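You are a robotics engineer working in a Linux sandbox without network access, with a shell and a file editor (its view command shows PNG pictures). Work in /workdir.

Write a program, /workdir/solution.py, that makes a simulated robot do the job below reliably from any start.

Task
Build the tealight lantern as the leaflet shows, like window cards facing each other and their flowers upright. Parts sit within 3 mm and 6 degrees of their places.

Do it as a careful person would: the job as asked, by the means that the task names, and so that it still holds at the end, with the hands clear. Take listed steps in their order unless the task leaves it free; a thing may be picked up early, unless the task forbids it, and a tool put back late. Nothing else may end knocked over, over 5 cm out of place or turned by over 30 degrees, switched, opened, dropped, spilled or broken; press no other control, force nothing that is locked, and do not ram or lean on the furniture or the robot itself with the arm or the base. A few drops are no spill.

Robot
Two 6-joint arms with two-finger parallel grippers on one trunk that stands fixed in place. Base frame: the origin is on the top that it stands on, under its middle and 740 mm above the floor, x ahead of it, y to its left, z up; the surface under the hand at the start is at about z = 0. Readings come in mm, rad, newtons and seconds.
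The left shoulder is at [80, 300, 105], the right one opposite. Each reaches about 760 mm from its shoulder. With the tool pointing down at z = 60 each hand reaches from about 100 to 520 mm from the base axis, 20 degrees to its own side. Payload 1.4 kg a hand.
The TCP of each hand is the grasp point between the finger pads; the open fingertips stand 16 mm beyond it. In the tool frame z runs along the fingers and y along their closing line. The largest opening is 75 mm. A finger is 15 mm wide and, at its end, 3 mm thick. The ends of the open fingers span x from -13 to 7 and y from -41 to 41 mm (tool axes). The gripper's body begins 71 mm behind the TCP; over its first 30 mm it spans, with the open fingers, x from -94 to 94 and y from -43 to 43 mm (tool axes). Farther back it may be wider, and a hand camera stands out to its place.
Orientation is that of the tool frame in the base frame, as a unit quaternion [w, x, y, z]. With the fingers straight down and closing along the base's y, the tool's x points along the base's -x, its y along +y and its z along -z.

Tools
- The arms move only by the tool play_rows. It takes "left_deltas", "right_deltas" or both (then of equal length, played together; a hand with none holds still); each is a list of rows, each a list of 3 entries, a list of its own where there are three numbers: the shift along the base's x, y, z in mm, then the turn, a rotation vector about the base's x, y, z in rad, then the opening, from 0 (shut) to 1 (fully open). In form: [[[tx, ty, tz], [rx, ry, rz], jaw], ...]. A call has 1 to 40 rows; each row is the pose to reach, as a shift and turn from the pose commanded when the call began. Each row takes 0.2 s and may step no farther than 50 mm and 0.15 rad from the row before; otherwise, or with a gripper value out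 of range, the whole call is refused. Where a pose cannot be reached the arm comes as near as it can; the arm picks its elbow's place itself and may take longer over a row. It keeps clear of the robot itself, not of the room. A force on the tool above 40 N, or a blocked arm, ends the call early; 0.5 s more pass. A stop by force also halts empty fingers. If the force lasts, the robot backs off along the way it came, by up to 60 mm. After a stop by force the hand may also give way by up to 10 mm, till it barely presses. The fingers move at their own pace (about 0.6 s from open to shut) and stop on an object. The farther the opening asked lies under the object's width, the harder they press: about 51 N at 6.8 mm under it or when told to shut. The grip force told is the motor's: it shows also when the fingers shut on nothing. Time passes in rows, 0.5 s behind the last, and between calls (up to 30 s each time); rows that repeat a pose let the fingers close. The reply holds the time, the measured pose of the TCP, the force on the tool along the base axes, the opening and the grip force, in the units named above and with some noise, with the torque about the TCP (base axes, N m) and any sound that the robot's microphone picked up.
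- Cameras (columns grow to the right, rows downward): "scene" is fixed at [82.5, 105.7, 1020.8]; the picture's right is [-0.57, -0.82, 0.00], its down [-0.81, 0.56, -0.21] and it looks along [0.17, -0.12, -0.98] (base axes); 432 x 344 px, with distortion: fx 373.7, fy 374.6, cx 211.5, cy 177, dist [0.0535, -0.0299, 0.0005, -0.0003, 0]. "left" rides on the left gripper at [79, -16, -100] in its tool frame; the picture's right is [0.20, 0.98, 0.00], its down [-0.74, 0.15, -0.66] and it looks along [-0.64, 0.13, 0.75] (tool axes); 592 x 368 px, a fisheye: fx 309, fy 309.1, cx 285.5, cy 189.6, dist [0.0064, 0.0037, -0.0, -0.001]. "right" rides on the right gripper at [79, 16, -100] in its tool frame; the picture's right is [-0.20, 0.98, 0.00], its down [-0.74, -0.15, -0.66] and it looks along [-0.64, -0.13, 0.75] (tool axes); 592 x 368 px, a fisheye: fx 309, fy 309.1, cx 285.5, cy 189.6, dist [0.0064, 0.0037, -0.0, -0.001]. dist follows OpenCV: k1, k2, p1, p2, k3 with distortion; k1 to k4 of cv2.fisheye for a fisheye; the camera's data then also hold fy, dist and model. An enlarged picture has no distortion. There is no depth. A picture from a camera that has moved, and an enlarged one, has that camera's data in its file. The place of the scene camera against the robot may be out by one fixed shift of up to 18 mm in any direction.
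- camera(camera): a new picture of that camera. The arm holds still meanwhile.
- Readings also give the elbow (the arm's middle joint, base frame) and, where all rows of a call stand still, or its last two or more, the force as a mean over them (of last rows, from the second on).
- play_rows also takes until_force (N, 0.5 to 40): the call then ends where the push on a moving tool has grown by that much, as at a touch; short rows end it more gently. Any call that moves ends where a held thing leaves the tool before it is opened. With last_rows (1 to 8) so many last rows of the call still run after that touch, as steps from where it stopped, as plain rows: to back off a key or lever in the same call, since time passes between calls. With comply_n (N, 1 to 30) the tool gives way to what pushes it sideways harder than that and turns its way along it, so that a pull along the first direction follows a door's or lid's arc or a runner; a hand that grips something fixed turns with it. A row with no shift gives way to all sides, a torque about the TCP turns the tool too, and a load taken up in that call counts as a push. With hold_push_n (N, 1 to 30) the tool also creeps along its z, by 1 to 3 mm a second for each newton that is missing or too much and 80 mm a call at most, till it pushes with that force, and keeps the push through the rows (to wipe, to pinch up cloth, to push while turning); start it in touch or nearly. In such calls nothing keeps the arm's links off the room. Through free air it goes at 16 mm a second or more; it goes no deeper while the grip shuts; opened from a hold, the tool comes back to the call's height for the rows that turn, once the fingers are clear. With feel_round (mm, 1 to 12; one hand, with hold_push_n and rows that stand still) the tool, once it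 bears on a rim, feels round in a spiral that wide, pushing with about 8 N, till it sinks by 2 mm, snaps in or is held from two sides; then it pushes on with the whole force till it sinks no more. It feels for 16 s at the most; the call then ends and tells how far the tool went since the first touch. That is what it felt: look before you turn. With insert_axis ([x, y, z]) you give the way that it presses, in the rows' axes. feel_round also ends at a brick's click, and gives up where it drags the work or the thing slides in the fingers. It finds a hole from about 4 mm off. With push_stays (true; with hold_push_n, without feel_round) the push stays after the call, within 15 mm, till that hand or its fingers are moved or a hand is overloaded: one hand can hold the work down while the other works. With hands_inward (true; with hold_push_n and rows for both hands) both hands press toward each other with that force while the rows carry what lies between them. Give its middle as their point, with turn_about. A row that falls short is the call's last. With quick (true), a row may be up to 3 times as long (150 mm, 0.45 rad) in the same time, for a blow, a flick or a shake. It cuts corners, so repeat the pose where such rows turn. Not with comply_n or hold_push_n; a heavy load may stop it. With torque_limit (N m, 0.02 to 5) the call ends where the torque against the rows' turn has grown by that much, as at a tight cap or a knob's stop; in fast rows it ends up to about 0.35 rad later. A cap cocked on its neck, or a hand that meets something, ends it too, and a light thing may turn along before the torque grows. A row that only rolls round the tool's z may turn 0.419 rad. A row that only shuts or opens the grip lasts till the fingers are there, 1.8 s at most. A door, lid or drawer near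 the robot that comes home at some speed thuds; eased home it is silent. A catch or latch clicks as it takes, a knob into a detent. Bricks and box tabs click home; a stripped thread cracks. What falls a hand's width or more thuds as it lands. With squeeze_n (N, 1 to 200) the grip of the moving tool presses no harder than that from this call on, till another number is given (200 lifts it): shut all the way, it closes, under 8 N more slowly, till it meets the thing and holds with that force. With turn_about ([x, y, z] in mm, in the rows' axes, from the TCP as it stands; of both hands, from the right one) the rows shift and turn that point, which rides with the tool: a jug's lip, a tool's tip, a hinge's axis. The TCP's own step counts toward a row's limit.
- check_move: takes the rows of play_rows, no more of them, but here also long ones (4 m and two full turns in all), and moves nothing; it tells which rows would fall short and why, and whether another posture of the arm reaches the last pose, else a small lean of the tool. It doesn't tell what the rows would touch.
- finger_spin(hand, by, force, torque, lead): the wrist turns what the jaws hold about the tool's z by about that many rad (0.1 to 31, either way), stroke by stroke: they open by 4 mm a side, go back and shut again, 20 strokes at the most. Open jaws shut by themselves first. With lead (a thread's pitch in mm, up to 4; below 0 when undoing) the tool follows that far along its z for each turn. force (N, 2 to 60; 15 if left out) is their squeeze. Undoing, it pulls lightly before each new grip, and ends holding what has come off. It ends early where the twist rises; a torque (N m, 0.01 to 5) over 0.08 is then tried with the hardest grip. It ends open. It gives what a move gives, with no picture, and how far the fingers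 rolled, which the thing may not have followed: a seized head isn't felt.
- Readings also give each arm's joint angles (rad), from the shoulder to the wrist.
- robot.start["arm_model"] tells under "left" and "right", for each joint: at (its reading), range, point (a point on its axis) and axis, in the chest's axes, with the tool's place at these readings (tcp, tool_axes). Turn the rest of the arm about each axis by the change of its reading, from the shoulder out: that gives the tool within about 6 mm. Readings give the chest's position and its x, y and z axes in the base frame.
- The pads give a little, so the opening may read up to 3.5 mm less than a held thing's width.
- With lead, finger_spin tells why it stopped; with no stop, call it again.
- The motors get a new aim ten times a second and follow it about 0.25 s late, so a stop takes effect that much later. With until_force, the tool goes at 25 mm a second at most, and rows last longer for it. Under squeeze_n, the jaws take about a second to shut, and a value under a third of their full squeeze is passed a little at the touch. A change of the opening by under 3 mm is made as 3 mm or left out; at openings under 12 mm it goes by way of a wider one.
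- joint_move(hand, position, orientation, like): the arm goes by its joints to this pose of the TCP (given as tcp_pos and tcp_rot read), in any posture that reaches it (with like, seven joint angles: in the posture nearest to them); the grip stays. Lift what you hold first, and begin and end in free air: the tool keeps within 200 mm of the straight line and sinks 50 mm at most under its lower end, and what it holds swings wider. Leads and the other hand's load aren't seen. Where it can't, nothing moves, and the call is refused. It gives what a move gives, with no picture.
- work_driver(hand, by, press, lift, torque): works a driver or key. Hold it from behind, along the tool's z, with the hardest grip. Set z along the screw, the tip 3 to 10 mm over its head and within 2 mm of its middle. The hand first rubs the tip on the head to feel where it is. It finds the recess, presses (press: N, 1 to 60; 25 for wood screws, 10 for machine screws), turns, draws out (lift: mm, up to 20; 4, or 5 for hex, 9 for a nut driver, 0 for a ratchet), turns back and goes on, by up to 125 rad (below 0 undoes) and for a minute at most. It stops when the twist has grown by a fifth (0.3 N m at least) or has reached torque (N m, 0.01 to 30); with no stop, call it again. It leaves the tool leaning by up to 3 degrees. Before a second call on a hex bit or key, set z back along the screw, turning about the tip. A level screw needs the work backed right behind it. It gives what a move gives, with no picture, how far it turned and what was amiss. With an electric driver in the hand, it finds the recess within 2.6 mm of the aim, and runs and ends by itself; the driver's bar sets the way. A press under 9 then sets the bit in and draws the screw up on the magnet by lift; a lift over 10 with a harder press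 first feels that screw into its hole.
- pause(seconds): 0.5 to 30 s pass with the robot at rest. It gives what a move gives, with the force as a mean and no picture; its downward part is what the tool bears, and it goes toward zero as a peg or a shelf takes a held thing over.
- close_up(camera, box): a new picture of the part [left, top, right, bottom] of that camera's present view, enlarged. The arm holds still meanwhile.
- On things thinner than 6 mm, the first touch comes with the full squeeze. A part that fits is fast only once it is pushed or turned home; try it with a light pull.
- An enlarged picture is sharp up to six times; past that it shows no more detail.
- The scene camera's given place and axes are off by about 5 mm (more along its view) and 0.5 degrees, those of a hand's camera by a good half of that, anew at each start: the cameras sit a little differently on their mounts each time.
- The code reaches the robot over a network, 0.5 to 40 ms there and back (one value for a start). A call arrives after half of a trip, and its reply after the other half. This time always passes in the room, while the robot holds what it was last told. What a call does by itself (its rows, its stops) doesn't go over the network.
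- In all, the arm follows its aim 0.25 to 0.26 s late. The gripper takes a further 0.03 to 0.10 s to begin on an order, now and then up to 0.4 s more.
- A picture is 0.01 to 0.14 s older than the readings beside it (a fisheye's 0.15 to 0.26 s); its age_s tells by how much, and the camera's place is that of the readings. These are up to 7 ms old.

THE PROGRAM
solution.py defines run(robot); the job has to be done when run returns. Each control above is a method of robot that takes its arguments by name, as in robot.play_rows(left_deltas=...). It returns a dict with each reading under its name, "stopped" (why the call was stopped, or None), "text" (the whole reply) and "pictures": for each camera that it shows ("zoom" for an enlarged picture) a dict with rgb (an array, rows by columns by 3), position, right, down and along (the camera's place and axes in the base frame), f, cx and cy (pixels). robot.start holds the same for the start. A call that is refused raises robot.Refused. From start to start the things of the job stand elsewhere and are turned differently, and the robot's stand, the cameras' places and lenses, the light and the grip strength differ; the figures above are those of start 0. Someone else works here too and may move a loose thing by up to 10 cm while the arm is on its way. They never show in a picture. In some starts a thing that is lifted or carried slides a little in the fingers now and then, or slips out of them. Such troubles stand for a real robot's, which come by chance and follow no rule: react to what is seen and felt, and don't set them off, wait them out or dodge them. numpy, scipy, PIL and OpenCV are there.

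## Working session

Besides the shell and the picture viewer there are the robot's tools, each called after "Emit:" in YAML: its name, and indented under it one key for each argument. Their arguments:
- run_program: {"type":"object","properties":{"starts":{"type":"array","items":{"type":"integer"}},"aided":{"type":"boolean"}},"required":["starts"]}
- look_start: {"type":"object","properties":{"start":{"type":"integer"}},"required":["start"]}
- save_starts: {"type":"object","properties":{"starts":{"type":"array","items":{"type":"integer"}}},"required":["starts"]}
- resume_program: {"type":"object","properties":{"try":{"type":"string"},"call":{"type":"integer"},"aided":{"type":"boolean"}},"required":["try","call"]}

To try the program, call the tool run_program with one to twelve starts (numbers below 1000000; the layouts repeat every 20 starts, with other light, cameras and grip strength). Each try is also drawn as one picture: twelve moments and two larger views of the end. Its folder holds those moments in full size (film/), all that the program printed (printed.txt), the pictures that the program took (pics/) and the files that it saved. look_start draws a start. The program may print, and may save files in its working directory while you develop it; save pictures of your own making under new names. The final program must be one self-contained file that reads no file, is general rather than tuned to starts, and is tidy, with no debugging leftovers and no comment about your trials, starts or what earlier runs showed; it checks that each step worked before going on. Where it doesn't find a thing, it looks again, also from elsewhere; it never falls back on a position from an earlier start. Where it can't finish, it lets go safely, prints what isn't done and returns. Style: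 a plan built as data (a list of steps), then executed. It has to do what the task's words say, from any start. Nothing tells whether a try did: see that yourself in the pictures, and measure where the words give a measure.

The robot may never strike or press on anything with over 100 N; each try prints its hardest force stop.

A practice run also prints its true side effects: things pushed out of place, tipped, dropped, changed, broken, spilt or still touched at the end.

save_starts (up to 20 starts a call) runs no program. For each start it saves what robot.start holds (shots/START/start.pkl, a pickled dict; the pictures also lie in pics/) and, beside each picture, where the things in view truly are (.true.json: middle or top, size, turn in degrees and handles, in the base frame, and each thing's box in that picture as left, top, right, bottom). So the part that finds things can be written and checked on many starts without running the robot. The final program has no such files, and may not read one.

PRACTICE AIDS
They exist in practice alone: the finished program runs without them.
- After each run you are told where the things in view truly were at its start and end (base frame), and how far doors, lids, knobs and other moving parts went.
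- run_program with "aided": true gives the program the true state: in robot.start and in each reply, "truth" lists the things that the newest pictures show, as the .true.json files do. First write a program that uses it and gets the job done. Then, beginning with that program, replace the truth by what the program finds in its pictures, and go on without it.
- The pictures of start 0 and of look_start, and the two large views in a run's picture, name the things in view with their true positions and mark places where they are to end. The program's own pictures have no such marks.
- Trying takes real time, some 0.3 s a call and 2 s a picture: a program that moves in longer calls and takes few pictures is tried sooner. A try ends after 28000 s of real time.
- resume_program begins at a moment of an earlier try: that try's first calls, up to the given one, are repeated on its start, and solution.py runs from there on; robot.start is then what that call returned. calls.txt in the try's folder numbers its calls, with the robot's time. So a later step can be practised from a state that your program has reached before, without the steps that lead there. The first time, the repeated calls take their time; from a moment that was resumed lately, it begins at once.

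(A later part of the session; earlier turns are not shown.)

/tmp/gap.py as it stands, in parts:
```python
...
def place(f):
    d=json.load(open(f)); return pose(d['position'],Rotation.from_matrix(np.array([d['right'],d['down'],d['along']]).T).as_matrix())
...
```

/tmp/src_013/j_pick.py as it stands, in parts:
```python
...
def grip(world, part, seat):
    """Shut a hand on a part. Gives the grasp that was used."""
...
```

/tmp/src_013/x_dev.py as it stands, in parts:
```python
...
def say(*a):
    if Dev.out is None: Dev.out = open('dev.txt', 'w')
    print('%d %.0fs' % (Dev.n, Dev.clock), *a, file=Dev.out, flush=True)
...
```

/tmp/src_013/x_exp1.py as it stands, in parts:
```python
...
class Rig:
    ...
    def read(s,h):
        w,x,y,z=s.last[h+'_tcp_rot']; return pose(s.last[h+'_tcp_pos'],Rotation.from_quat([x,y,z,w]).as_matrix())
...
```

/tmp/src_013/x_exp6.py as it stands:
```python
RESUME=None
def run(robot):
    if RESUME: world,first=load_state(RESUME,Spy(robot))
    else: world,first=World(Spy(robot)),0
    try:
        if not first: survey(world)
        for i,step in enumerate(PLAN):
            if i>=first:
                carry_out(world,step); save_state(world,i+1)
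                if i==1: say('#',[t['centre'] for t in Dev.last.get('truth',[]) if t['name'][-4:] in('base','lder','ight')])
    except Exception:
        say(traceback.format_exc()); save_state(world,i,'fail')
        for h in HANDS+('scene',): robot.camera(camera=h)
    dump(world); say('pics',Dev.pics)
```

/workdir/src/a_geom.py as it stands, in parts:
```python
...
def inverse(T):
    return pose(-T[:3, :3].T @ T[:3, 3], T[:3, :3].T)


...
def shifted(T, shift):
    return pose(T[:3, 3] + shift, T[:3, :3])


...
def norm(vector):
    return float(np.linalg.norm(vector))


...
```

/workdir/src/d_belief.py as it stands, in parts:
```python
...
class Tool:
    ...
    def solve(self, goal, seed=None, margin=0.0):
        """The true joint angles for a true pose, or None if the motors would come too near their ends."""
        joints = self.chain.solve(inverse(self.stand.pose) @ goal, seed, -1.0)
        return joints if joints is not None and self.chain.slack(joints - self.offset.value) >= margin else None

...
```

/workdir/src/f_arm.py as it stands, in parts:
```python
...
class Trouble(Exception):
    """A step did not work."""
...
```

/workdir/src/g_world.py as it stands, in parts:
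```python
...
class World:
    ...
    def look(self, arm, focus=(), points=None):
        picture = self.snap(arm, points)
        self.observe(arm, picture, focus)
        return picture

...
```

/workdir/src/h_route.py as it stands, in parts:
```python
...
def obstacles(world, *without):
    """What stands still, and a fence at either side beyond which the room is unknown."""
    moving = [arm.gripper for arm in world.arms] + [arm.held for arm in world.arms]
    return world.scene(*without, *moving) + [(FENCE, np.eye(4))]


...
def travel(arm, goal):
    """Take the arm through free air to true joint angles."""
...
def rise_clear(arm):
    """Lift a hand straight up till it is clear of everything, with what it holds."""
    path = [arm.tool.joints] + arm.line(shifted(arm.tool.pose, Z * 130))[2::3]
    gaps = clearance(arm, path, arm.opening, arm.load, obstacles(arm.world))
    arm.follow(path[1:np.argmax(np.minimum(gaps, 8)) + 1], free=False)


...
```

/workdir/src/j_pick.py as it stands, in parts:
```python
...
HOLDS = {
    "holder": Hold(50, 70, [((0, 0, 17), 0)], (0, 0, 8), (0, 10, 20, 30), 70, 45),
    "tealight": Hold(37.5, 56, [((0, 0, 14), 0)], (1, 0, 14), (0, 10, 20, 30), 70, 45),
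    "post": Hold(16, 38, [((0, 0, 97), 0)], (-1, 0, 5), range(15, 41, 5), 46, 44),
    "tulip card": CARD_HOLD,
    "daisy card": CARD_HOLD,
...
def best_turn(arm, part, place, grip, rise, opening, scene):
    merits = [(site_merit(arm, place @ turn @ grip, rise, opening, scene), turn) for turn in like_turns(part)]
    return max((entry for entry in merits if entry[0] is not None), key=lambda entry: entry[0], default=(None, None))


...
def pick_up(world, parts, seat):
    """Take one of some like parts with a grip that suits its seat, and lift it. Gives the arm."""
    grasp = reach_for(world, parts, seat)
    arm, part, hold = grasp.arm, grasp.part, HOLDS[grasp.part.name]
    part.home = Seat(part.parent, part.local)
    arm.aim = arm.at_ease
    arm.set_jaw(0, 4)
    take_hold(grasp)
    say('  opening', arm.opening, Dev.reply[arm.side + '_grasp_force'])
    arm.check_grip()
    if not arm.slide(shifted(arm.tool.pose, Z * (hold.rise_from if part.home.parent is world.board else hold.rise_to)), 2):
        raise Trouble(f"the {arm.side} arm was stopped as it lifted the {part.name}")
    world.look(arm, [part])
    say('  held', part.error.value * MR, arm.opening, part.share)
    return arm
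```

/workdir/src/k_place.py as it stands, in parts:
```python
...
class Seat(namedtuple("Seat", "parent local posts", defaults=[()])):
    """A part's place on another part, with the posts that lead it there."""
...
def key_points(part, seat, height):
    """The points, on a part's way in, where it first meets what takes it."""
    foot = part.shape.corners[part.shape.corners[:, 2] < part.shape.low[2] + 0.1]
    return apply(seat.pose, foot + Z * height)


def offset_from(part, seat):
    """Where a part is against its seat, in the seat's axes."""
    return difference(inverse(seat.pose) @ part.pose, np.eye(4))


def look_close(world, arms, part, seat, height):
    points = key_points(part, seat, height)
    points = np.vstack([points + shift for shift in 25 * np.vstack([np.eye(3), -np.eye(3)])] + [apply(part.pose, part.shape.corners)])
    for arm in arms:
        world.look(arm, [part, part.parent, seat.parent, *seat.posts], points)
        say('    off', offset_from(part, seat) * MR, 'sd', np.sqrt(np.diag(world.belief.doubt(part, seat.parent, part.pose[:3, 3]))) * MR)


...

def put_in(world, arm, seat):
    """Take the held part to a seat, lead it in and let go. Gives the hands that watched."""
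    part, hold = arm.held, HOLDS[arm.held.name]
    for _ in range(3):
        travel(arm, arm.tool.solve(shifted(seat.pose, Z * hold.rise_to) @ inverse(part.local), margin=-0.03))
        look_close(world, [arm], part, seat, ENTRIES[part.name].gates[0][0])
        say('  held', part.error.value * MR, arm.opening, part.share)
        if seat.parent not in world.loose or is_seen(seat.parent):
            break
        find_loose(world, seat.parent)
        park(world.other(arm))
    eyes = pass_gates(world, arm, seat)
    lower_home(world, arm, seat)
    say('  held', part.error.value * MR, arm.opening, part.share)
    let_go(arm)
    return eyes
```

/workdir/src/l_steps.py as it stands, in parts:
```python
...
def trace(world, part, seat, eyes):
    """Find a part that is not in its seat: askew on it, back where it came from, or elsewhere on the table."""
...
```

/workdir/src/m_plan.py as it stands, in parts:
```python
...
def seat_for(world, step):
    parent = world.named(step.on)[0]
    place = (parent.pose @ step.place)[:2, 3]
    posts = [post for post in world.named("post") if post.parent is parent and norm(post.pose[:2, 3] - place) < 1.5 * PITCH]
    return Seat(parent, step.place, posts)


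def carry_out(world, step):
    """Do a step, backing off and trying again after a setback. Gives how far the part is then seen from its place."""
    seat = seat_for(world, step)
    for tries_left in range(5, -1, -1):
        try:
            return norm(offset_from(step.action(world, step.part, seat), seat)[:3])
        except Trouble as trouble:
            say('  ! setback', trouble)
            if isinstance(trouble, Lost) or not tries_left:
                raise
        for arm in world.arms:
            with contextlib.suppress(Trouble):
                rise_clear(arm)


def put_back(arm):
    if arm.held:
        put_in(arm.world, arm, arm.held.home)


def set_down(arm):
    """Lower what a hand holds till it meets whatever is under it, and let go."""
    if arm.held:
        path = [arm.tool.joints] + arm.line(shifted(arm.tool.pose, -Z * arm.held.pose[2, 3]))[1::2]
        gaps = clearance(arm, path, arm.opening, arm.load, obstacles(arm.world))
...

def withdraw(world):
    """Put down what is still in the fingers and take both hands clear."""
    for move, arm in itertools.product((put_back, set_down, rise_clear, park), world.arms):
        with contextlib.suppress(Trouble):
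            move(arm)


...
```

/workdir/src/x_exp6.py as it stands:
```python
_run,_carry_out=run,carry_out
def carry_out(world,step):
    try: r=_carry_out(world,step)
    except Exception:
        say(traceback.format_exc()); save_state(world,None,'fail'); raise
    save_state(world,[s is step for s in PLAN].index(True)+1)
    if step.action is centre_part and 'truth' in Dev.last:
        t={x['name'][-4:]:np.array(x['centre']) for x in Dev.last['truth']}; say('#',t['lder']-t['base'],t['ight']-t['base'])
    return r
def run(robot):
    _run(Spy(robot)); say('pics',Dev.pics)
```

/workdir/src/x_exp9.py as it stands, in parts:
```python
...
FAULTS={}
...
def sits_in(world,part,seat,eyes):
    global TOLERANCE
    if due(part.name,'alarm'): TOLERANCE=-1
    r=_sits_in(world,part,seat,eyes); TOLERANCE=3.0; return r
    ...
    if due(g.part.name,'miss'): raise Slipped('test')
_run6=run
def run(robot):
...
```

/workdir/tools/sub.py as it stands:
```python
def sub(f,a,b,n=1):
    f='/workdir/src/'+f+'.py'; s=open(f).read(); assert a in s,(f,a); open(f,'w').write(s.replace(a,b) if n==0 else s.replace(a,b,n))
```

Emit:
run_program:
  starts: [117,127,128,130]
  aided: true

```text
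start 117: the program ran to its end; ended at 66 s after 39 calls; force stops 0; side effects: none; picture: runs/018_start117/film.png
truly, at the start (base frame, mm): lantern base middle [261.0, 35.0, 18.0], turned -89.0 degrees; frosted holder middle [371.0, -148.0, 21.0], turned 36.0 degrees; cherry tealight middle [373.0, -26.0, 17.0], turned 129.0 degrees; grooved post middle [220.0, 174.0, 70.0], turned -89.0 degrees; grooved post middle [300.0, 175.0, 70.0], turned -89.0 degrees; grooved post middle [222.0, -106.0, 70.0], turned -89.0 degrees; grooved post middle [302.0, -105.0, 70.0], turned -89.0 degrees; tulip window card middle [194.0, 289.0, 57.0], turned -89.0 degrees; tulip window card middle [199.0, -221.0, 57.0], turned -89.0 degrees; daisy window card middle [259.0, 290.0, 57.0], turned -89.0 degrees; daisy window card middle [264.0, -220.0, 57.0], turned -89.0 degrees; square frame middle [382.0, 366.0, 15.0], turned -37.0 degrees; lantern roof middle [425.0, -278.0, 39.0], turned -109.0 degrees; leaflet middle [577.0, 126.0, 133.0], turned -90.0 degrees; blue project board middle [296.0, 35.0, 11.0], turned -89.0 degrees
truly, at the end (base frame, mm): lantern base middle [261.0, 35.0, 18.0], turned -89.0 degrees; frosted holder middle [369.0, -149.0, 21.0], turned 117.0 degrees; cherry tealight middle [373.0, -26.0, 17.0], turned 129.0 degrees; grooved post middle [220.0, 174.0, 70.0], turned -89.0 degrees; grooved post middle [300.0, 175.0, 70.0], turned -89.0 degrees; grooved post middle [222.0, -106.0, 70.0], turned -89.0 degrees; grooved post middle [302.0, -105.0, 70.0], turned -89.0 degrees; tulip window card middle [196.0, 289.0, 57.0], turned -89.0 degrees; tulip window card middle [201.0, -221.0, 57.0], turned -89.0 degrees; daisy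 window card middle [261.0, 290.0, 57.0], turned -89.0 degrees; daisy window card middle [266.0, -220.0, 57.0], turned -89.0 degrees; square frame middle [382.0, 366.0, 15.0], turned -37.0 degrees; lantern roof middle [425.0, -278.0, 39.0], turned -109.0 degrees; leaflet middle [577.0, 126.0, 133.0], turned -90.0 degrees; blue project board middle [296.0, 35.0, 11.0], turned -89.0 degrees
Stopped: the right arm cannot reach that far. Not in place: holder, tealight, post, post, post, post, tulip card, tulip card, daisy card, daisy card, frame, roof.

start 127: the program ran to its end; ended at 597 s after 382 calls; force stops 0; side effects: none; picture: runs/018_start127/film.png
truly, at the start (base frame, mm): lantern base middle [314.0, 21.0, 18.0], turned -89.0 degrees; frosted holder middle [427.0, 0.0, 21.0], turned 94.0 degrees; cherry tealight middle [370.0, 219.0, 17.0], turned 165.0 degrees; grooved post middle [272.0, 160.0, 70.0], turned -89.0 degrees; grooved post middle [352.0, 162.0, 70.0], turned -89.0 degrees; grooved post middle [276.0, -120.0, 70.0], turned -89.0 degrees; grooved post middle [356.0, -118.0, 70.0], turned -89.0 degrees; tulip window card middle [245.0, 275.0, 57.0], turned -89.0 degrees; tulip window card middle [254.0, -235.0, 57.0], turned -89.0 degrees; daisy window card middle [310.0, 276.0, 57.0], turned -89.0 degrees; daisy window card middle [319.0, -234.0, 57.0], turned -89.0 degrees; square frame middle [489.0, 325.0, 15.0], turned -60.0 degrees; lantern roof middle [450.0, -275.0, 39.0], turned -113.0 degrees; blue project board middle [349.0, 22.0, 11.0], turned -89.0 degrees; leaflet middle [634.0, 0.0, 133.0], turned -90.0 degrees; green project board middle [249.0, 0.0, -151.0], turned -90.0 degrees
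truly, at the end (base frame, mm): lantern base middle [314.0, 21.0, 18.0], turned -89.0 degrees; frosted holder middle [313.0, 22.0, 36.0], turned 115.0 degrees; cherry tealight middle [314.0, 22.0, 36.0], turned 42.0 degrees; grooved post middle [271.0, 63.0, 76.0], turned -179.0 degrees; grooved post middle [355.0, 64.0, 76.0], turned -89.0 degrees; grooved post middle [272.0, -21.0, 76.0], turned 1.0 degrees; grooved post middle [356.0, -20.0, 76.0], turned -89.0 degrees; tulip window card middle [249.0, 275.0, 57.0], turned -89.0 degrees; tulip window card middle [356.0, 22.0, 75.0], turned -89.0 degrees; daisy window card middle [314.0, 276.0, 57.0], turned -89.0 degrees; daisy window card middle [322.0, -234.0, 57.0], turned -89.0 degrees; square frame middle [489.0, 325.0, 15.0], turned -60.0 degrees; lantern roof middle [450.0, -275.0, 39.0], turned -113.0 degrees; blue project board middle [349.0, 22.0, 11.0], turned -89.0 degrees; leaflet middle [634.0, 0.0, 133.0], turned -90.0 degrees
holder: 1.3 mm from its place on the base
tealight: 3.0 mm from its place on the holder
tealight: 1.8 mm from its place on the base
post: 1.1 mm from its place on the base
post: 0.4 mm from its place on the base
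post: 1.9 mm from its place on the base
post: 0.6 mm from its place on the base
Stopped: a tulip card has fallen over. Not in place: tulip card, tulip card, daisy card, daisy card, frame, roof.

start 128: the program ran to its end; ended at 589 s after 370 calls; force stops 0; side effects: none; picture: runs/018_start128/film.png
truly, at the start (base frame, mm): lantern base middle [264.0, 42.0, 18.0], turned -92.0 degrees; frosted holder middle [400.0, 151.0, 21.0], turned 163.0 degrees; cherry tealight middle [386.0, 79.0, 17.0], turned 167.0 degrees; grooved post middle [228.0, 184.0, 70.0], turned -92.0 degrees; grooved post middle [308.0, 181.0, 70.0], turned -92.0 degrees; grooved post middle [219.0, -96.0, 70.0], turned -92.0 degrees; grooved post middle [299.0, -99.0, 70.0], turned -92.0 degrees; tulip window card middle [208.0, 299.0, 57.0], turned -92.0 degrees; tulip window card middle [191.0, -210.0, 57.0], turned -92.0 degrees; daisy window card middle [273.0, 297.0, 57.0], turned -92.0 degrees; daisy window card middle [256.0, -213.0, 57.0], turned -92.0 degrees; square frame middle [401.0, 293.0, 15.0], turned -80.0 degrees; lantern roof middle [375.0, -280.0, 39.0], turned -117.0 degrees; blue project board middle [299.0, 41.0, 11.0], turned -92.0 degrees; leaflet middle [584.0, 50.0, 133.0], turned -90.0 degrees
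truly, at the end (base frame, mm): lantern base middle [264.0, 42.0, 18.0], turned -92.0 degrees; frosted holder middle [265.0, 41.0, 36.0], turned -127.0 degrees; cherry tealight middle [264.0, 41.0, 36.0], turned -77.0 degrees; grooved post middle [223.0, 86.0, 76.0], turned 178.0 degrees; grooved post middle [307.0, 83.0, 76.0], turned -92.0 degrees; grooved post middle [220.0, 2.0, 76.0], turned -92.0 degrees; grooved post middle [304.0, -1.0, 76.0], turned -2.0 degrees; tulip window card middle [212.0, 299.0, 57.0], turned -92.0 degrees; tulip window card middle [306.0, 41.0, 75.0], turned -92.0 degrees; daisy window card middle [277.0, 297.0, 57.0], turned -92.0 degrees; daisy window card middle [260.0, -213.0, 57.0], turned -92.0 degrees; square frame middle [401.0, 293.0, 15.0], turned -80.0 degrees; lantern roof middle [375.0, -280.0, 39.0], turned -117.0 degrees; blue project board middle [299.0, 41.0, 11.0], turned -92.0 degrees; leaflet middle [584.0, 50.0, 133.0], turned -90.0 degrees
holder: 0.9 mm from its place on the base
tealight: 2.3 mm from its place on the holder
tealight: 1.4 mm from its place on the base
post: 1.4 mm from its place on the base
post: 0.6 mm from its place on the base
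post: 0.3 mm from its place on the base
post: 1.6 mm from its place on the base
Stopped: a tulip card has fallen over. Not in place: tulip card, tulip card, daisy card, daisy card, frame, roof.

start 130: the program ran to its end; ended at 632 s after 411 calls; force stops 0; side effects: none; picture: runs/018_start130/film.png
truly, at the start (base frame, mm): lantern base middle [312.0, 110.0, 18.0], turned -89.0 degrees; frosted holder middle [461.0, 218.0, 21.0], turned 109.0 degrees; cherry tealight middle [478.0, 113.0, 17.0], turned 58.0 degrees; grooved post middle [270.0, 249.0, 70.0], turned -89.0 degrees; grooved post middle [350.0, 251.0, 70.0], turned -89.0 degrees; grooved post middle [274.0, -31.0, 70.0], turned -89.0 degrees; grooved post middle [354.0, -29.0, 70.0], turned -89.0 degrees; tulip window card middle [245.0, 364.0, 57.0], turned -89.0 degrees; tulip window card middle [253.0, -146.0, 57.0], turned -89.0 degrees; daisy window card middle [310.0, 365.0, 57.0], turned -89.0 degrees; daisy window card middle [318.0, -145.0, 57.0], turned -89.0 degrees; square frame middle [507.0, 403.0, 14.0], turned 9.0 degrees; lantern roof middle [436.0, -219.0, 39.0], turned 3.0 degrees; blue project board middle [347.0, 111.0, 11.0], turned -89.0 degrees; leaflet middle [633.0, 106.0, 133.0], turned -89.0 degrees
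truly, at the end (base frame, mm): lantern base middle [312.0, 110.0, 18.0], turned -89.0 degrees; frosted holder middle [311.0, 110.0, 36.0], turned -130.0 degrees; cherry tealight middle [312.0, 110.0, 36.0], turned -84.0 degrees; grooved post middle [269.0, 151.0, 76.0], turned -89.0 degrees; grooved post middle [353.0, 153.0, 76.0], turned -89.0 degrees; grooved post middle [270.0, 68.0, 76.0], turned -89.0 degrees; grooved post middle [354.0, 69.0, 76.0], turned 1.0 degrees; tulip window card middle [354.0, 112.0, 75.0], turned 91.0 degrees; tulip window card middle [256.0, -146.0, 57.0], turned -89.0 degrees; daisy window card middle [313.0, 365.0, 57.0], turned -89.0 degrees; daisy window card middle [321.0, -145.0, 57.0], turned -89.0 degrees; square frame middle [507.0, 403.0, 14.0], turned 9.0 degrees; lantern roof middle [436.0, -219.0, 39.0], turned 3.0 degrees; blue project board middle [347.0, 111.0, 11.0], turned -89.0 degrees; leaflet middle [633.0, 106.0, 133.0], turned -89.0 degrees
holder: 1.0 mm from its place on the base
tealight: 2.5 mm from its place on the holder
tealight: 1.2 mm from its place on the base
post: 1.8 mm from its place on the base
post: 0.4 mm from its place on the base
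post: 0.4 mm from its place on the base
post: 0.5 mm from its place on the base
Stopped: a tulip card has fallen over. Not in place: tulip card, tulip card, daisy card, daisy card, frame, roof.
```

```bash
cd /workdir && cat runs/018_start117/dev.txt | cut -c1-220 | tail -70; ls runs/018_start117
```

```text
0 0s   ! set 1
4 6s   look l bas:86 boa:92 pos:93 pos:85 pos:66 car:57
6 11s   look r bas:84 boa:87 hol:87 tea:86 pos:87 pos:93 car:62 car:98
6 11s grasp holder right merit 13.7 lean 0
9 25s   look r boa:87 *hol:97 roo:89 pos:87 pos:83 tul:64 dai:88
11 27s   look r boa:95 *hol:92 roo:96 pos:77 pos:86 tul:53 dai:82
11 27s   close 31.5 [ 0.46  0.57 31.99]
13 29s   look r boa:98 *hol:89 pos:85 tul:57 dai:87
13 29s   close 0.7 [ 0.03 -0.35  1.19]
14 31s   opening 48.2 50.2
16 36s   look r boa:93 *hol:83 roo:82 pos:80 pos:86 tul:42 dai:27
16 36s   held [ -0.55  -0.24   0.27   3.77 -23.58  -1.72] 48.2 0.8350715447369261
16 36s   ! setback the right arm cannot reach that far
18 38s   ! setback the right arm cannot reach that far
20 40s   ! setback the right arm cannot reach that far
22 42s   ! setback the right arm cannot reach that far
24 44s   ! setback the right arm cannot reach that far
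26 46s   ! setback the right arm cannot reach that far
26 46s Traceback (most recent call last):
  File "solution.py", line 1825, in carry_out
    try: r=_carry_out(world,step)
           ~~~~~~~~~~^^^^^^^^^^^^
  File "solution.py", line 1719, in carry_out
    return norm(offset_from(step.action(world, step.part, seat), seat)[:3])
                            ~~~~~~~~~~~^^^^^^^^^^^^^^^^^^^^^^^^
  File "solution.py", line 1635, in fit_part
    eyes = put_in(world, arm, seat)
  File "solution.py", line 1575, in put_in
    travel(arm, arm.tool.solve(shifted(seat.pose, Z * hold.rise_to) @ inverse(part.local), margin=-0.03))
    ~~~~~~^^^^^^^^^^^^^^^^^^^^^^^^^^^^^^^^^^^^^^^^^^^^^^^^^^^^^^^^^^^^^^^^^^^^^^^^^^^^^^^^^^^^^^^^^^^^^^^
  File "solution.py", line 1049, in travel
    raise Trouble(f"the {arm.side} arm cannot reach that far")
<run_path>.Trouble: the right arm cannot reach that far

28 49s   look r *boa:94 *hol:68 pos:89
28 49s     off [ -1.69  -0.6   45.09  -1.53  24.89 -11.85] sd [0.16 0.16 0.33 1.71 2.11 4.9 ]
28 49s   held [-0.59 -0.31  0.3   3.26 -4.38  8.92] 48.2 0.6837521908187059
30 53s   look r *boa:100 *hol:73 pos:62
30 53s     off [ 0.68  0.46  6.58  1.11 -2.48  2.01] sd [0.17 0.16 0.48 1.88 2.12 4.04]
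30 53s   aim gap 3.6 [ 0.26 -0.09 -1.99] [ 3.14 -7.55]
32 55s   look r *boa:100 *hol:73 pos:60
32 55s     off [-1.49 -0.63 -0.4  -5.62 15.51  7.06] sd [0.17 0.16 0.51 1.86 2.1  3.61]
32 55s   sunk 3.400667888971962 [-1.4, -0.1, 2.9]
32 55s   down [-1.49 -0.63 -0.4  -5.62 15.51  7.06] [-1.4, -0.1, 2.9]
32 55s   held [-0.62 -0.32  0.26  1.25 -6.7   8.72] 48.2 0.7380875931465168
39 66s pics 9
calls.txt
dev.txt
fail026.pkl
film
film.png
look009.pkl
look011.pkl
look013.pkl
look016.pkl
look028.pkl
look030.pkl
look032.pkl
o004.jpg
o006.jpg
o009.jpg
o011.jpg
o013.jpg
o016.jpg
o028.jpg
o030.jpg
o032.jpg
pics
printed.txt
solution.py
```

```bash
cd /workdir && for s in 127 128 130; do echo == $s; grep -E '!|done|grasp|centre' runs/018_start$s/dev.txt | cut -c1-170; done
```

```text
== 127
0 0s   ! set 0
6 12s grasp holder left merit 14.4 lean 20
19 38s   ! inject holder 46.0
21 41s   ! slipped
25 46s done holder [0. 0. 0. 0. 0. 0.] None
29 51s done holder [0. 0. 0. 0. 0. 0.] 0.0744796955357028
32 59s done holder [0. 0. 0. 0. 0. 0.] 0.09328665020538832
35 59s done holder [-1.83  2.64 -0.09  2.79  3.29  0.  ] 0.8663250924475803
35 59s   ! setback the holder does not sit in its place
37 63s grasp holder right merit 14.9 lean 10
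63 106s done holder [-0.54 -1.13 -0.15 -1.09 -3.54  0.  ] 0.9430424317484558
63 106s grasp tealight left merit 8.0 lean 10
76 135s   ! inject tealight 48.0
78 138s   ! slipped
83 144s done tealight [0. 0. 0. 0. 0. 0.] None
86 149s done tealight [0. 0. 0. 0. 0. 0.] 0.010484799465644085
89 157s done tealight [0. 0. 0. 0. 0. 0.] 0.0
92 157s done tealight [ 0.  0.  0. -0.  0. -0.] None
95 163s done tealight [-0.56 -0.98 -0.32 -6.8   3.03  0.  ] 0.8872714934767603
95 163s   ! setback the tealight does not sit in its place
97 165s grasp tealight left merit 2.2 lean 10
124 210s done tealight [ 0.88 -2.83  0.09  7.83 12.44 -0.  ] 0.7536552314599225
124 210s centre [2.96] [-0.2  -2.32 -0.2 ] [-1.11  0.51]
149 241s centre [1.76] [-0.23  0.74 -1.58] [-0.49  0.44]
149 241s grasp post left merit 19.2 lean 15
156 258s   ! slipped
160 263s done post [0. 0. 0. 0. 0. 0.] 0.0957519340449558
163 269s done post [0. 0. 0. 0. 0. 0.] 0.07979611396816928
167 280s done post [0. 0. 0. 0. 0. 0.] 0.11693549952959045
170 280s done post [ 0.56  0.16 -0.09  1.14 -3.47 -1.83] 0.8458780641768008
170 280s   ! setback the post does not sit in its place
172 284s grasp post left merit 19.2 lean 15
204 328s done post [  0.08   1.09   0.07 -21.06   4.61  -0.96] 0.9022408294469093
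204 328s grasp post right merit 18.5 lean 15
232 373s done post [-0.1  -0.22  0.31  1.98 -0.73  1.36] 0.8728491708066652
232 373s grasp post left merit 20.4 lean 15
275 433s done post [-0.43  1.89 -0.06 -0.57  0.44  3.71] 0.8742659824617082
275 433s grasp post right merit 19.7 lean 15
307 484s done post [-0.34  0.19  0.45  0.68  0.4  -3.98] 0.9130535944471925
307 484s grasp tulip card right merit 3.8 lean 35
361 553s done tulip card [ 0.45  0.08  0.23  0.54 -0.58 -3.68] 0.9207414520619105
365 562s done tulip card [ 0.62 -0.24  0.2  -0.92 -1.96 -5.09] 0.9676448922366298
368 571s done tulip card [-0.    0.    0.04  1.98 -0.03  0.25] 1.0
372 571s done tulip card [ 0.  0.  0. -0. -0.  0.] None
376 584s done tulip card [ 0.  0.  0. -0. -0.  0.] 0.17143263857026392
379 590s done tulip card [ 0.  0.  0. -0. -0.  0.] 0.031505831836110915
379 590s   ! setback a tulip card has fallen over
== 128
0 0s   ! set 0
8 14s grasp holder left merit 15.5 lean 0
11 25s grasp holder left merit 15.6 lean 0
22 43s   ! inject holder 49.0
24 46s   ! slipped
28 51s done holder [0. 0. 0. 0. 0. 0.] None
32 57s done holder [0. 0. 0. 0. 0. 0.] 0.08206260555949649
36 65s done holder [0. 0. 0. 0. 0. 0.] 0.037802764666541394
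39 65s done holder [ 0.  0.  0. -0.  0.  0.] None
43 75s done holder [ 0.44 -0.63 -0.05 -0.01  6.32 -0.  ] 0.8354638542076747
43 75s   ! setback the holder does not sit in its place
45 78s grasp holder left merit 15.4 lean 0
70 114s done holder [-0.76  0.47 -0.07  1.39  0.95  0.  ] 0.962710550738078
70 114s grasp tealight left merit 18.9 lean 0
81 136s   ! inject tealight 47.0
83 138s   ! slipped
88 144s done tealight [0. 0. 0. 0. 0. 0.] 0.06103117178667459
91 150s done tealight [0. 0. 0. 0. 0. 0.] 0.04342724298080618
95 159s done tealight [0. 0. 0. 0. 0. 0.] 0.010025883525788325
98 159s done tealight [-1.84  1.39 -0.26 -2.07 -2.69  0.  ] 0.9130665754924242
98 159s   ! setback the tealight does not sit in its place
100 163s grasp tealight left merit 18.9 lean 0
127 209s done tealight [ -0.09  -2.35   0.04  11.79 -10.31  -0.  ] 0.739798920257847
127 209s centre [3.75] [ 1.03 -3.55 -0.64] [ 1.13 -1.19]
145 238s centre [1.37] [ 0.75 -0.64 -0.95] [ 0.99 -1.33]
145 238s grasp post left merit 19.9 lean 15
153 255s   ! slipped
157 259s done post [0. 0. 0. 0. 0. 0.] 0.0840001249117826
161 267s done post [0. 0. 0. 0. 0. 0.] 0.14561166917523158
164 278s done post [0. 0. 0. 0. 0. 0.] 0.23038466722545944
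167 278s done post [-0.39 -0.82 -0.06 -4.4   5.4   6.06] 0.7738463974484039
167 278s   ! setback the post does not sit in its place
169 282s grasp post left merit 20.0 lean 15
198 322s done post [ -0.32   1.35   0.09 -10.54  -3.77  13.  ] 0.813978134861363
198 322s grasp post right merit 18.2 lean 20
228 376s done post [ 0.11 -0.42  0.4  -2.5   1.65 -4.03] 0.875218106215036
228 376s grasp post left merit 21.2 lean 15
264 430s done post [-0.25 -0.1   0.18 -4.7  -1.01  0.27] 0.8258024371495362
264 430s grasp post right merit 19.8 lean 15
300 479s done post [ -0.02  -1.57   0.19 -19.     1.99  -4.73] 0.8522167683848323
300 479s grasp tulip card right merit 3.2 lean 40
347 545s done tulip card [ 0.3   0.88  0.53  3.51 -1.11  1.1 ] 0.7281995937988667
351 555s done tulip card [ 0.47 -0.02  0.27  2.97 -0.99 -0.99] 0.9467610309787378
355 565s done tulip card [ 0.32 -0.06  0.11 -1.48  2.98 -4.4 ] 0.9884519902785279
359 565s done tulip card [ 0.  0.  0. -0. -0. -0.] None
363 576s done tulip card [ 0.  0.  0. -0. -0. -0.] 0.08498691568958895
366 581s done tulip card [ 0.  0.  0. -0. -0.  0.] 0.020776383228631273
366 581s   ! setback a tulip card has fallen over
== 130
0 0s   ! set 0
6 11s grasp holder left merit 14.8 lean 0
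17 38s   ! inject holder 45.0
19 41s   ! slipped
23 46s done holder [0. 0. 0. 0. 0. 0.] None
27 52s done holder [0. 0. 0. 0. 0. 0.] 0.07595025406519802
31 61s done holder [0. 0. 0. 0. 0. 0.] 0.0920045094035009
34 61s done holder [-0.5   0.37 -0.06 -0.71 -3.34 -0.  ] 0.9337197210818822
34 61s   ! setback the holder does not sit in its place
36 65s grasp holder left merit 14.6 lean 0
60 102s done holder [-0.95 -0.03 -0.03  1.74  0.93 -0.  ] 0.9713338412352606
60 102s grasp tealight left merit 15.5 lean 0
79 133s   ! inject tealight 46.0
81 136s   ! slipped
86 142s done tealight [0. 0. 0. 0. 0. 0.] 0.01846144593380155
89 147s done tealight [0. 0. 0. 0. 0. 0.] 0.028011668638236547
92 156s done tealight [0. 0. 0. 0. 0. 0.] 0.0
95 156s done tealight [  3.18   0.8   -0.19   4.12 -16.06   0.  ] 0.8563239711455614
95 156s   ! setback the tealight does not sit in its place
97 160s grasp tealight left merit 15.9 lean 0
131 209s done tealight [ 2.36 -0.74 -0.02 -7.5   6.1   0.  ] 0.7564419293254651
131 209s centre [2.48] [ 1.79 -0.83 -0.74] [-0.58 -0.1 ]
159 246s centre [1.24] [ 0.36 -0.14 -1.18] [-0.49  0.31]
159 246s grasp post left merit 19.9 lean 15
171 265s   ! slipped
175 270s done post [0. 0. 0. 0. 0. 0.] 0.1042006213332417
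179 278s done post [0. 0. 0. 0. 0. 0.] 0.0684065091256782
182 292s done post [0. 0. 0. 0. 0. 0.] 0.025060612876235937
185 292s done post [-0.16 -0.4  -0.22 -7.23  5.32 -3.36] 0.8594173158862862
185 292s   ! setback the post does not sit in its place
187 296s grasp post left merit 20.0 lean 15
231 350s done post [ -0.36   1.79  -0.03 -19.36  -5.06  13.03] 0.8795681719308632
231 350s grasp post left merit 17.3 lean 20
261 403s done post [-0.17  0.11  0.36 -1.53 -0.89  6.47] 0.8741918546447928
261 403s grasp post left merit 21.4 lean 15
304 462s done post [-0.25  0.07  0.37 -0.88 -2.06  5.79] 0.8307329103648887
304 462s grasp post left merit 19.0 lean 15
340 513s done post [-0.29  0.04  0.35 -5.82 -0.6  -1.05] 0.8316166680763302
340 513s grasp tulip card left merit 4.1 lean 40
390 586s done tulip card [ 0.71 -0.74 -0.15 -3.36  0.02  1.53] 0.8117517015263551
394 597s done tulip card [ 0.46  0.43  0.09 -3.53  0.54 -0.67] 0.9784104911271445
398 608s done tulip card [ 0.51  0.   -0.   -5.28  1.72  2.42] 0.9791116976020889
402 608s done tulip card [ 0.  0.  0.  0. -0.  0.] None
405 615s done tulip card [ 0.  0.  0.  0. -0.  0.] 0.02739736501118998
408 625s done tulip card [0. 0. 0. 0. 0. 0.] 0.068821355102062
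408 625s   ! setback a tulip card has fallen over
```

```bash
cd /workdir && cat src/d_belief.py src/c_kit.py; grep -A8 -E '^368 571s done' runs/018_start127/dev.txt | cut -c1-200
```

```text
# ---------------------------------------------------------------- what is known, and how well

class Belief:
    """All small unknowns (errors of the arms, places of the things) as one Gaussian. It is also the fixed ground."""

    pose = np.eye(4)

    def __init__(self):
        self.mean, self.cov = np.zeros(0), np.zeros((0, 0))

    def jacobian(self, point):
        return np.zeros((6, len(self.mean)))

    def learn(self, link, reference, seen, information, pull=0.0):
        """Take in that link lies at the pose seen, given that reference is where it is now believed to be."""
        relative, prior = inverse(reference.pose) @ seen, self.mean
        for _ in range(2):
            T = link.pose
            G = link.jacobian(T[:3, 3]) - reference.jacobian(T[:3, 3])
            gain = self.cov @ G.T @ np.linalg.inv(np.eye(6) + information @ G @ self.cov @ G.T)
            error = difference(reference.pose @ relative, T) + G @ (self.mean - prior)
            self.mean = prior + gain @ (information @ error + pull)
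        self.cov = self.cov - gain @ information @ G @ self.cov
        self.cov = (self.cov + self.cov.T) / 2

    def doubt(self, link, reference, point):
        """The covariance of link's pose against reference, about a point."""
        G = link.jacobian(point) - reference.jacobian(point)
        return G @ self.cov @ G.T


class Unknown:
    """Six entries of the belief."""

    def __init__(self, belief, sigma=0.0, mean=0.0):
        self.belief, self.index = belief, len(belief.mean) + np.arange(6)
        belief.mean = np.r_[belief.mean, np.zeros(6) + mean]
        belief.cov = np.pad(belief.cov, (0, 6))
        self.loosen(sigma)

    @property
    def value(self):
        return self.belief.mean[self.index]

    def loosen(self, sigma):
        self.belief.cov[self.index, self.index] += np.square(sigma)

    def forget(self, sigma, keep=0.0):
        self.belief.mean[self.index] *= keep
        self.belief.cov[self.index] *= keep
        self.belief.cov[:, self.index] *= keep
        self.loosen(np.multiply(sigma, math.sqrt(1 - keep ** 2)))


class Link:
    """A pose that hangs on a parent, known but for a small step about a pivot."""

    def __init__(self, belief, parent, local, sigma, pivot=None):
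        self.error = Unknown(belief)
        self.attach(parent, local, sigma, pivot)

    def attach(self, parent, local, sigma, pivot=None):
        self.parent, self.pivot = parent, local if pivot is None else pivot
        self.rest = inverse(self.pivot) @ local
        self.error.forget(sigma)

    @property
    def local(self):
        step = self.error.value
        return self.pivot @ pose(step[:3], rot(step[3:])) @ self.rest

    @property
    def pose(self):
        return self.parent.pose @ self.local

    def jacobian(self, point):
        """How the belief's entries shift a point that rides on this link, and turn it."""
        G, pivot = self.parent.jacobian(point), self.parent.pose @ self.pivot
        shift, turn = self.error.index[:3], self.error.index[3:]
        G[:3, shift] = G[3:, turn] = pivot[:3, :3]
        G[:3, turn] = np.cross(pivot[:3, :3].T, point - apply(pivot, self.error.value[:3])).T
        return G


class Body(Link):
    """A thing with a shape.

    play is how far it may have moved unseen, share how much of it the last look found, home where it was taken from."""

    def __init__(self, belief, name, shape):
        super().__init__(belief, belief, np.eye(4), 0.0)
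        self.name, self.shape = name, shape
        self.known = self.placed = False
        self.play, self.share, self.home = np.zeros(6), 0.0, None

    def put(self, parent, local, sigma=0.0, play=np.zeros(6), pivot=None):
        self.attach(parent, local, sigma, pivot)
        self.known, self.play = True, np.array(play)

    @property
    def middle(self):
        return apply(self.pose, self.shape.middle)


class Tool:
    """Where a hand truly is: its joints as read, with their offsets, sag and backlash, on a stand that is a little off."""

    MASSES = np.array([1.47, 0.98, 0.47, 0.4, 0.6])
    SLOP = np.array([1.5, 0.8, 0.8, 0.8, 1.2, 1.5]) * 1e-3

    def __init__(self, belief, chain):
        self.chain = chain
        self.stand = Link(belief, belief, np.eye(4), (7, 7, 7, 0.008, 0.02, 0.005), pose(chain.points[0]))
        self.offset = Unknown(belief, 0.03)
        self.sag = Unknown(belief, np.array([0, 1, 1, 2, 4, 4]) * 1e-3, np.array([0, 0.5, 1, 4, 8, 4]) * 1e-3)
        self.backlash = Unknown(belief, 1e-3, np.array([2.5, 0.6, 0.6, 0.6, 1.5, 2]) * 1e-3)
        self.slop = Unknown(belief, self.SLOP)
        self.read = self.load = self.side = np.zeros(6)

    def set_reading(self, read, moved):
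        """Note new joint angles, and for each joint the way it moved last (0 if it stayed)."""
        self.slop.forget(self.SLOP, math.exp(-np.abs(read - self.read).max() / 0.1))
        self.slop.loosen(0.7e-3 * (moved != 0) + 0.5 * np.abs(self.backlash.value) * (moved * self.side < 0))
        self.read, self.side, self.load = read, np.where(moved, moved, self.side), self.load_at(read)

    def load_at(self, joints):
        """The torque of the arm's weight on each joint, N m."""
        T, points, axes = self.chain.frames(joints)
        centres = np.vstack([(points[1:4] + points[2:5]) / 2, points[5], apply(T, (-44, 0, -90))])
        moments = [self.MASSES[max(j - 1, 0):] @ (centres[max(j - 1, 0):] - points[j]) for j in range(6)]
        return (np.cross(moments, -Z) * axes).sum(1) * 9.81e-3

    def reading_for(self, joints, side):
        return joints - self.offset.value - self.sag.value * self.load_at(joints) + self.backlash.value * side - self.slop.value

    @property
    def joints(self):
        return self.read + self.offset.value + self.sag.value * self.load - self.backlash.value * self.side + self.slop.value

    @property
    def pose(self):
        return self.pose_at(self.joints)

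    def pose_at(self, joints):
        return self.stand.pose @ self.chain.forward(joints)

    def solve(self, goal, seed=None, margin=0.0):
        """The true joint angles for a true pose, or None if the motors would come too near their ends."""
        joints = self.chain.solve(inverse(self.stand.pose) @ goal, seed, -1.0)
        return joints if joints is not None and self.chain.slack(joints - self.offset.value) >= margin else None

    def motion(self, point):
        """How each joint shifts a point that rides on the tool, and turns it."""
        stand, (_, points, axes) = self.stand.pose, self.chain.frames(self.joints)
        axes = axes @ stand[:3, :3].T
        return np.vstack([np.cross(axes, point - apply(stand, points)).T, axes.T])

    def jacobian(self, point):
        G, J = self.stand.jacobian(point), self.motion(point)
        for unknown, factor in ((self.offset, 1), (self.slop, 1), (self.sag, self.load), (self.backlash, -self.side)):
            G[:, unknown.index] = J * factor
        return G


CORNERS = ((1, 1), (-1, 1), (-1, -1), (1, -1))
BOARD_TOP, BASE_HEIGHT, RECESS_FLOOR, HOLDER_FLOOR = 8.0, 20.0, 15.0, 5.0
PITCH, TENON, POST_LENGTH, CARD_HEIGHT, CARD_WIDTH = 42.0, 12.0, 120.0, 94.0, 75.0
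BASE_ON_BOARD = pose((-35, 0, BOARD_TOP))
POST_STANDS = [(-35 + 40 * a, 140 * b) for a, b in CORNERS]
CARD_STANDS = [(-67.5 + 32.5 * a, 255 * b) for a, b in CORNERS]
STAND_FLOOR, STAND_TOP = 10.0, 22.0

SHAPES = {
    "board": Shape(block(320, 780, 0, BOARD_TOP, "board"),
                   *[block(28, 28, BOARD_TOP, STAND_TOP, "wood", *place, bevel=0.3) for place in POST_STANDS],
                   *[block(18, 84, BOARD_TOP, STAND_TOP, "wood", *place, bevel=0.3) for place in CARD_STANDS]),
    "base": Shape(block(116, 116, 0, BASE_HEIGHT, "stone", hollows=[
        drum(26, RECESS_FLOOR, BASE_HEIGHT, "stone", shown="t"),
        *[block(8.7, 8.7, 6, BASE_HEIGHT, "shade", a * PITCH, b * PITCH, shown="t") for a, b in CORNERS]])),
    "holder": Shape(drum(24.9, 0, 26, "rose", hollows=[drum(21.7, HOLDER_FLOOR, 26, "rose inside", shown="t")])),
    "tealight": Shape(drum(19, 0, 16, "cherry")),
    "post": Shape(block(8, 8, 0, TENON, "wood", bevel=0.7, shown="bs"),
                  block(8, 8, TENON, POST_LENGTH - TENON, "groove", shown=""),
                  block(8, 8, POST_LENGTH - TENON, POST_LENGTH, "wood", bevel=0.7, shown="ts"),
                  *[block(6.5, 6.5, TENON, POST_LENGTH - TENON, "white", a * 4.75, b * 4.75, bevel=0.7) for a, b in CORNERS]),
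    "tulip card": Shape(block(2, CARD_WIDTH, 0, CARD_HEIGHT, "tulip")),
    "daisy card": Shape(block(2, CARD_WIDTH, 0, CARD_HEIGHT, "daisy")),
    "frame": Shape(block(104, 104, 1, 13, "cream", hollows=[
        block(62, 62, 1, 13, "cream", shown="tb"),
        *[block(9.3, 9.3, 1, 13, "shade", a * PITCH, b * PITCH, shown="t") for a, b in CORNERS]])),
    "roof": Shape(block(112, 112, 8, 11.2, "green", shown="t"),
                  Solid(rectangle(112, 112, 11.2), rectangle(28, 28, 38.6), "green", shown="s"),
                  drum(11.2, 38.6, 57, "brass", shown="bs"),
                  Solid(circle(12.8, 57), circle(2, 61), "brass", shown="bs"),
                  block(60, 60, 0, 8, "groove", shown="")),
}
SHAPES["card"] = SHAPES["tulip card"]
CARDS = ("tulip card", "daisy card")
LEAFLET = Shape(Solid(rectangle(220, 640, 0, 285), rectangle(82, 640, 270, 354), "room", shown=""))
ROOM = Shape(block(3000, 3000, -40, 0, "room", shown=""), drum(48, 0, 130, "robot", 5, shown=""),
             drum(30, 0, 900, "robot", -5, shown=""))
FENCE = Shape(*[block(3000, 100, 0, 900, "room", 0, 670 * side, shown="") for side in (1, -1)])

# Cross-sections of a finger in the tool's frame: z, back x, front x, inner y, outer y.
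FINGER = np.array([(-55, -66, 7.3, 3, 23), (-34, -47, 7.3, 1.3, 15.2), (-6, -23, 6.6, -0.2, 5.4),
                   (8, -10.2, 7, -0.6, 3.3), (16, -4, 6, -0.3, 2.2)])
FULL_OPENING = 75.0


@functools.cache
def gripper_shape(opening):
    solids = [block(104, max(90, opening + 50), -100, -55, "robot", -44, shown=""),
              block(60, 60, -200, -100, "robot", -44, shown=""), block(100, 50, -140, -112, "robot", 40, shown="")]
    for side in (1, -1):
        cuts = [rectangle(front - back, outer - inner, z, (back + front) / 2, side * (opening + inner + outer) / 2)
                for z, back, front, inner, outer in FINGER]
        solids += [Solid(lower, upper, "robot", shown) for lower, upper, shown in zip(cuts, cuts[1:], ("", "s", "s", "st"))]
    return Shape(*solids)


@functools.cache
def gripper_spheres(opening):
    """Spheres (x, y, z, radius) that fill the gripper, in the tool's frame."""
    spheres = [(x, y, -78, 25) for x in (-74, -44, -14) for y in (-24, 0, 24)] + [(-44, 0, z, 36) for z in (-120, -155, -190)]
    for z in (14.5, 11, 7, 2, -4, -11, -20, -31, -44, -58):
        back, front, inner, outer = (np.interp(z, FINGER[:, 0], column) for column in FINGER.T[1:])
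        radius = (outer - inner) / 2 + 0.5
        spheres += [(x, side * (opening + inner + outer) / 2, z, radius) for side in (1, -1)
                    for x in np.linspace(back + radius, front - radius, 3 if z > 5 else 5)]
    return np.array(spheres)

368 571s done tulip card [-0.    0.    0.04  1.98 -0.03  0.25] 1.0
369 571s   look l *bas:80 hol:85 tea:100 *pos:87 pos:69 pos:88 *pos:82 *tul:100
369 571s     off [0.07 0.01 0.11 1.82 1.3  0.06] sd [ 3.    3.    0.2   4.9  49.95 49.97]
370 571s   look r *bas:93 boa:100 roo:100 *pos:76 dai:7
370 571s     off [0.07 0.01 0.1  1.87 1.3  0.06] sd [ 3.    3.    0.2   4.88 49.96 49.97]
371 571s   look r *boa:100 roo:91 dai:0
371 571s     off [ 0.  0.  0. -0. -0.  0.] sd [ 0.7   0.7   0.5  10.09 10.   19.95]
372 571s   look l *boa:96 roo:82 dai:58
372 571s     off [ 0.  0.  0. -0. -0.  0.] sd [ 0.7   0.7   0.5  10.09 10.   19.95]
```

```bash
cd /workdir && python3 - <<'E'
exec(open('tools/sub.py').read())
sub('k_place','''def look_close(world, arms, part, seat, height):
    points = key_points(part, seat, height)
''','''def look_close(world, arms, part, seat, height):
    """Take enlarged pictures of a part and of its way into a seat. The part counts as seen if one of them shows it."""
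    points, best = key_points(part, seat, height), 0.0
''')
sub('k_place','''        world.look(arm, [part, part.parent, seat.parent, *seat.posts], points)
''','''        world.look(arm, [part, part.parent, seat.parent, *seat.posts], points)
        part.share = best = max(best, part.share or 0.0)
''')
sub('k_place','''def put_in(world, arm, seat):
    """Take the held part to a seat, lead it in and let go. Gives the hands that watched."""
    part, hold = arm.held, HOLDS[arm.held.name]
    for _ in range(3):
        travel(arm, arm.tool.solve(shifted(seat.pose, Z * hold.rise_to) @ inverse(part.local), margin=-0.03))
''','''def hold_over(world, arm, seat):
    """Carry the held part to over a seat. Where that is out of reach, another of its like sides becomes its front."""
    def posture():
        return arm.tool.solve(shifted(seat.pose, Z * rise) @ inverse(part.local), margin=-0.03)

    part, rise = arm.held, HOLDS[arm.held.name].rise_to
    if posture() is None:
        turn = best_turn(arm, part, seat.pose, inverse(part.local), rise, arm.opening, obstacles(world, seat.parent))[1]
        part.rest = part.rest if turn is None else part.rest @ inverse(turn)
    travel(arm, posture())


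def put_in(world, arm, seat):
    """Take the held part to a seat, lead it in and let go. Gives the hands that watched."""
    part = arm.held
    for _ in range(3):
        hold_over(world, arm, seat)
''')
sub('j_pick','part.home = Seat(part.parent, part.local)','part.home = Seat(part.parent, part.local @ grasp.turn_from @ inverse(grasp.turn_to))')
sub('m_plan','''def carry_out(world, step):
    """Do a step, backing off and trying again after a setback. Gives how far the part is then seen from its place."""
    seat = seat_for(world, step)
    for tries_left in range(5, -1, -1):
        try:
            return norm(offset_from(step.action(world, step.part, seat), seat)[:3])
        except Trouble as trouble:
            say('  ! setback', trouble)
            if isinstance(trouble, Lost) or not tries_left:
                raise
        for arm in world.arms:
            with contextlib.suppress(Trouble):
                rise_clear(arm)


def put_back(arm):
    if arm.held:
        put_in(arm.world, arm, arm.held.home)

''','''def put_back(arm):
    """Put what a hand holds back where it was taken from."""
    world, part = arm.world, arm.held
    if part:
        eyes = put_in(world, arm, part.home)
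        if not sits_in(world, part, part.home, eyes):
            trace(world, part, part.home, eyes)

''')
sub('m_plan','''def withdraw(world):
    """Put down what is still in the fingers and take both hands clear."""
    for move, arm in itertools.product((put_back, set_down, rise_clear, park), world.arms):
        with contextlib.suppress(Trouble):
            move(arm)
''','''def back_off(world, *moves):
    """Make each of some moves with both arms, as far as it goes."""
    for move, arm in itertools.product(moves, world.arms):
        with contextlib.suppress(Trouble):
            move(arm)


def carry_out(world, step):
    """Do a step, trying again after a setback, at last with a new grip. Gives how far the part is seen from its place."""
    seat = seat_for(world, step)
    for tries_left in range(5, -1, -1):
        try:
            return norm(offset_from(step.action(world, step.part, seat), seat)[:3])
        except Trouble as trouble:
            say('  ! setback', trouble)
            if isinstance(trouble, Lost) or not tries_left:
                raise
        back_off(world, *[put_back] * (tries_left == 2), rise_clear)
''')
sub('m_plan','    withdraw(world)','    back_off(world, put_back, set_down, rise_clear, park)')
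s=open('src/x_exp9.py').read()
s=s[:s.index('_run6=run')]+'''_pass_gates=pass_gates
def pass_gates(world,arm,seat):
    n=arm.held.name
    if FAULTS.get(n,'').startswith('back') and seat.parent is not world.board:
        FAULTS[n]+='+'
        if FAULTS[n].count('+')==4: FAULTS.pop(n)
        raise Trouble('test back')
    return _pass_gates(world,arm,seat)
_run6=run
def run(robot):
    g=np.random.default_rng(int(abs(robot.start['left_tcp_pos'][0]*1000+robot.start['right_tcp_pos'][2]*10)))
    card=['alarm','gate','miss','trouble','back']
    for n,c in {'holder':['base'],'tealight':['alarm','back','gate'],'post':['alarm','back','gate'],'tulip card':card,'daisy card':card,
                'frame':['high','alarm','back','gate'],'roof':['high','quit','alarm','gate']}.items(): FAULTS[n]=str(g.choice(c))
    say('  ! set',FAULTS); _run6(robot)
'''
open('src/x_exp9.py','w').write(s)
E
tools/build.sh src/x_dev.py src/x_exp6.py src/x_exp9.py
```

```text
1889 solution.py
```

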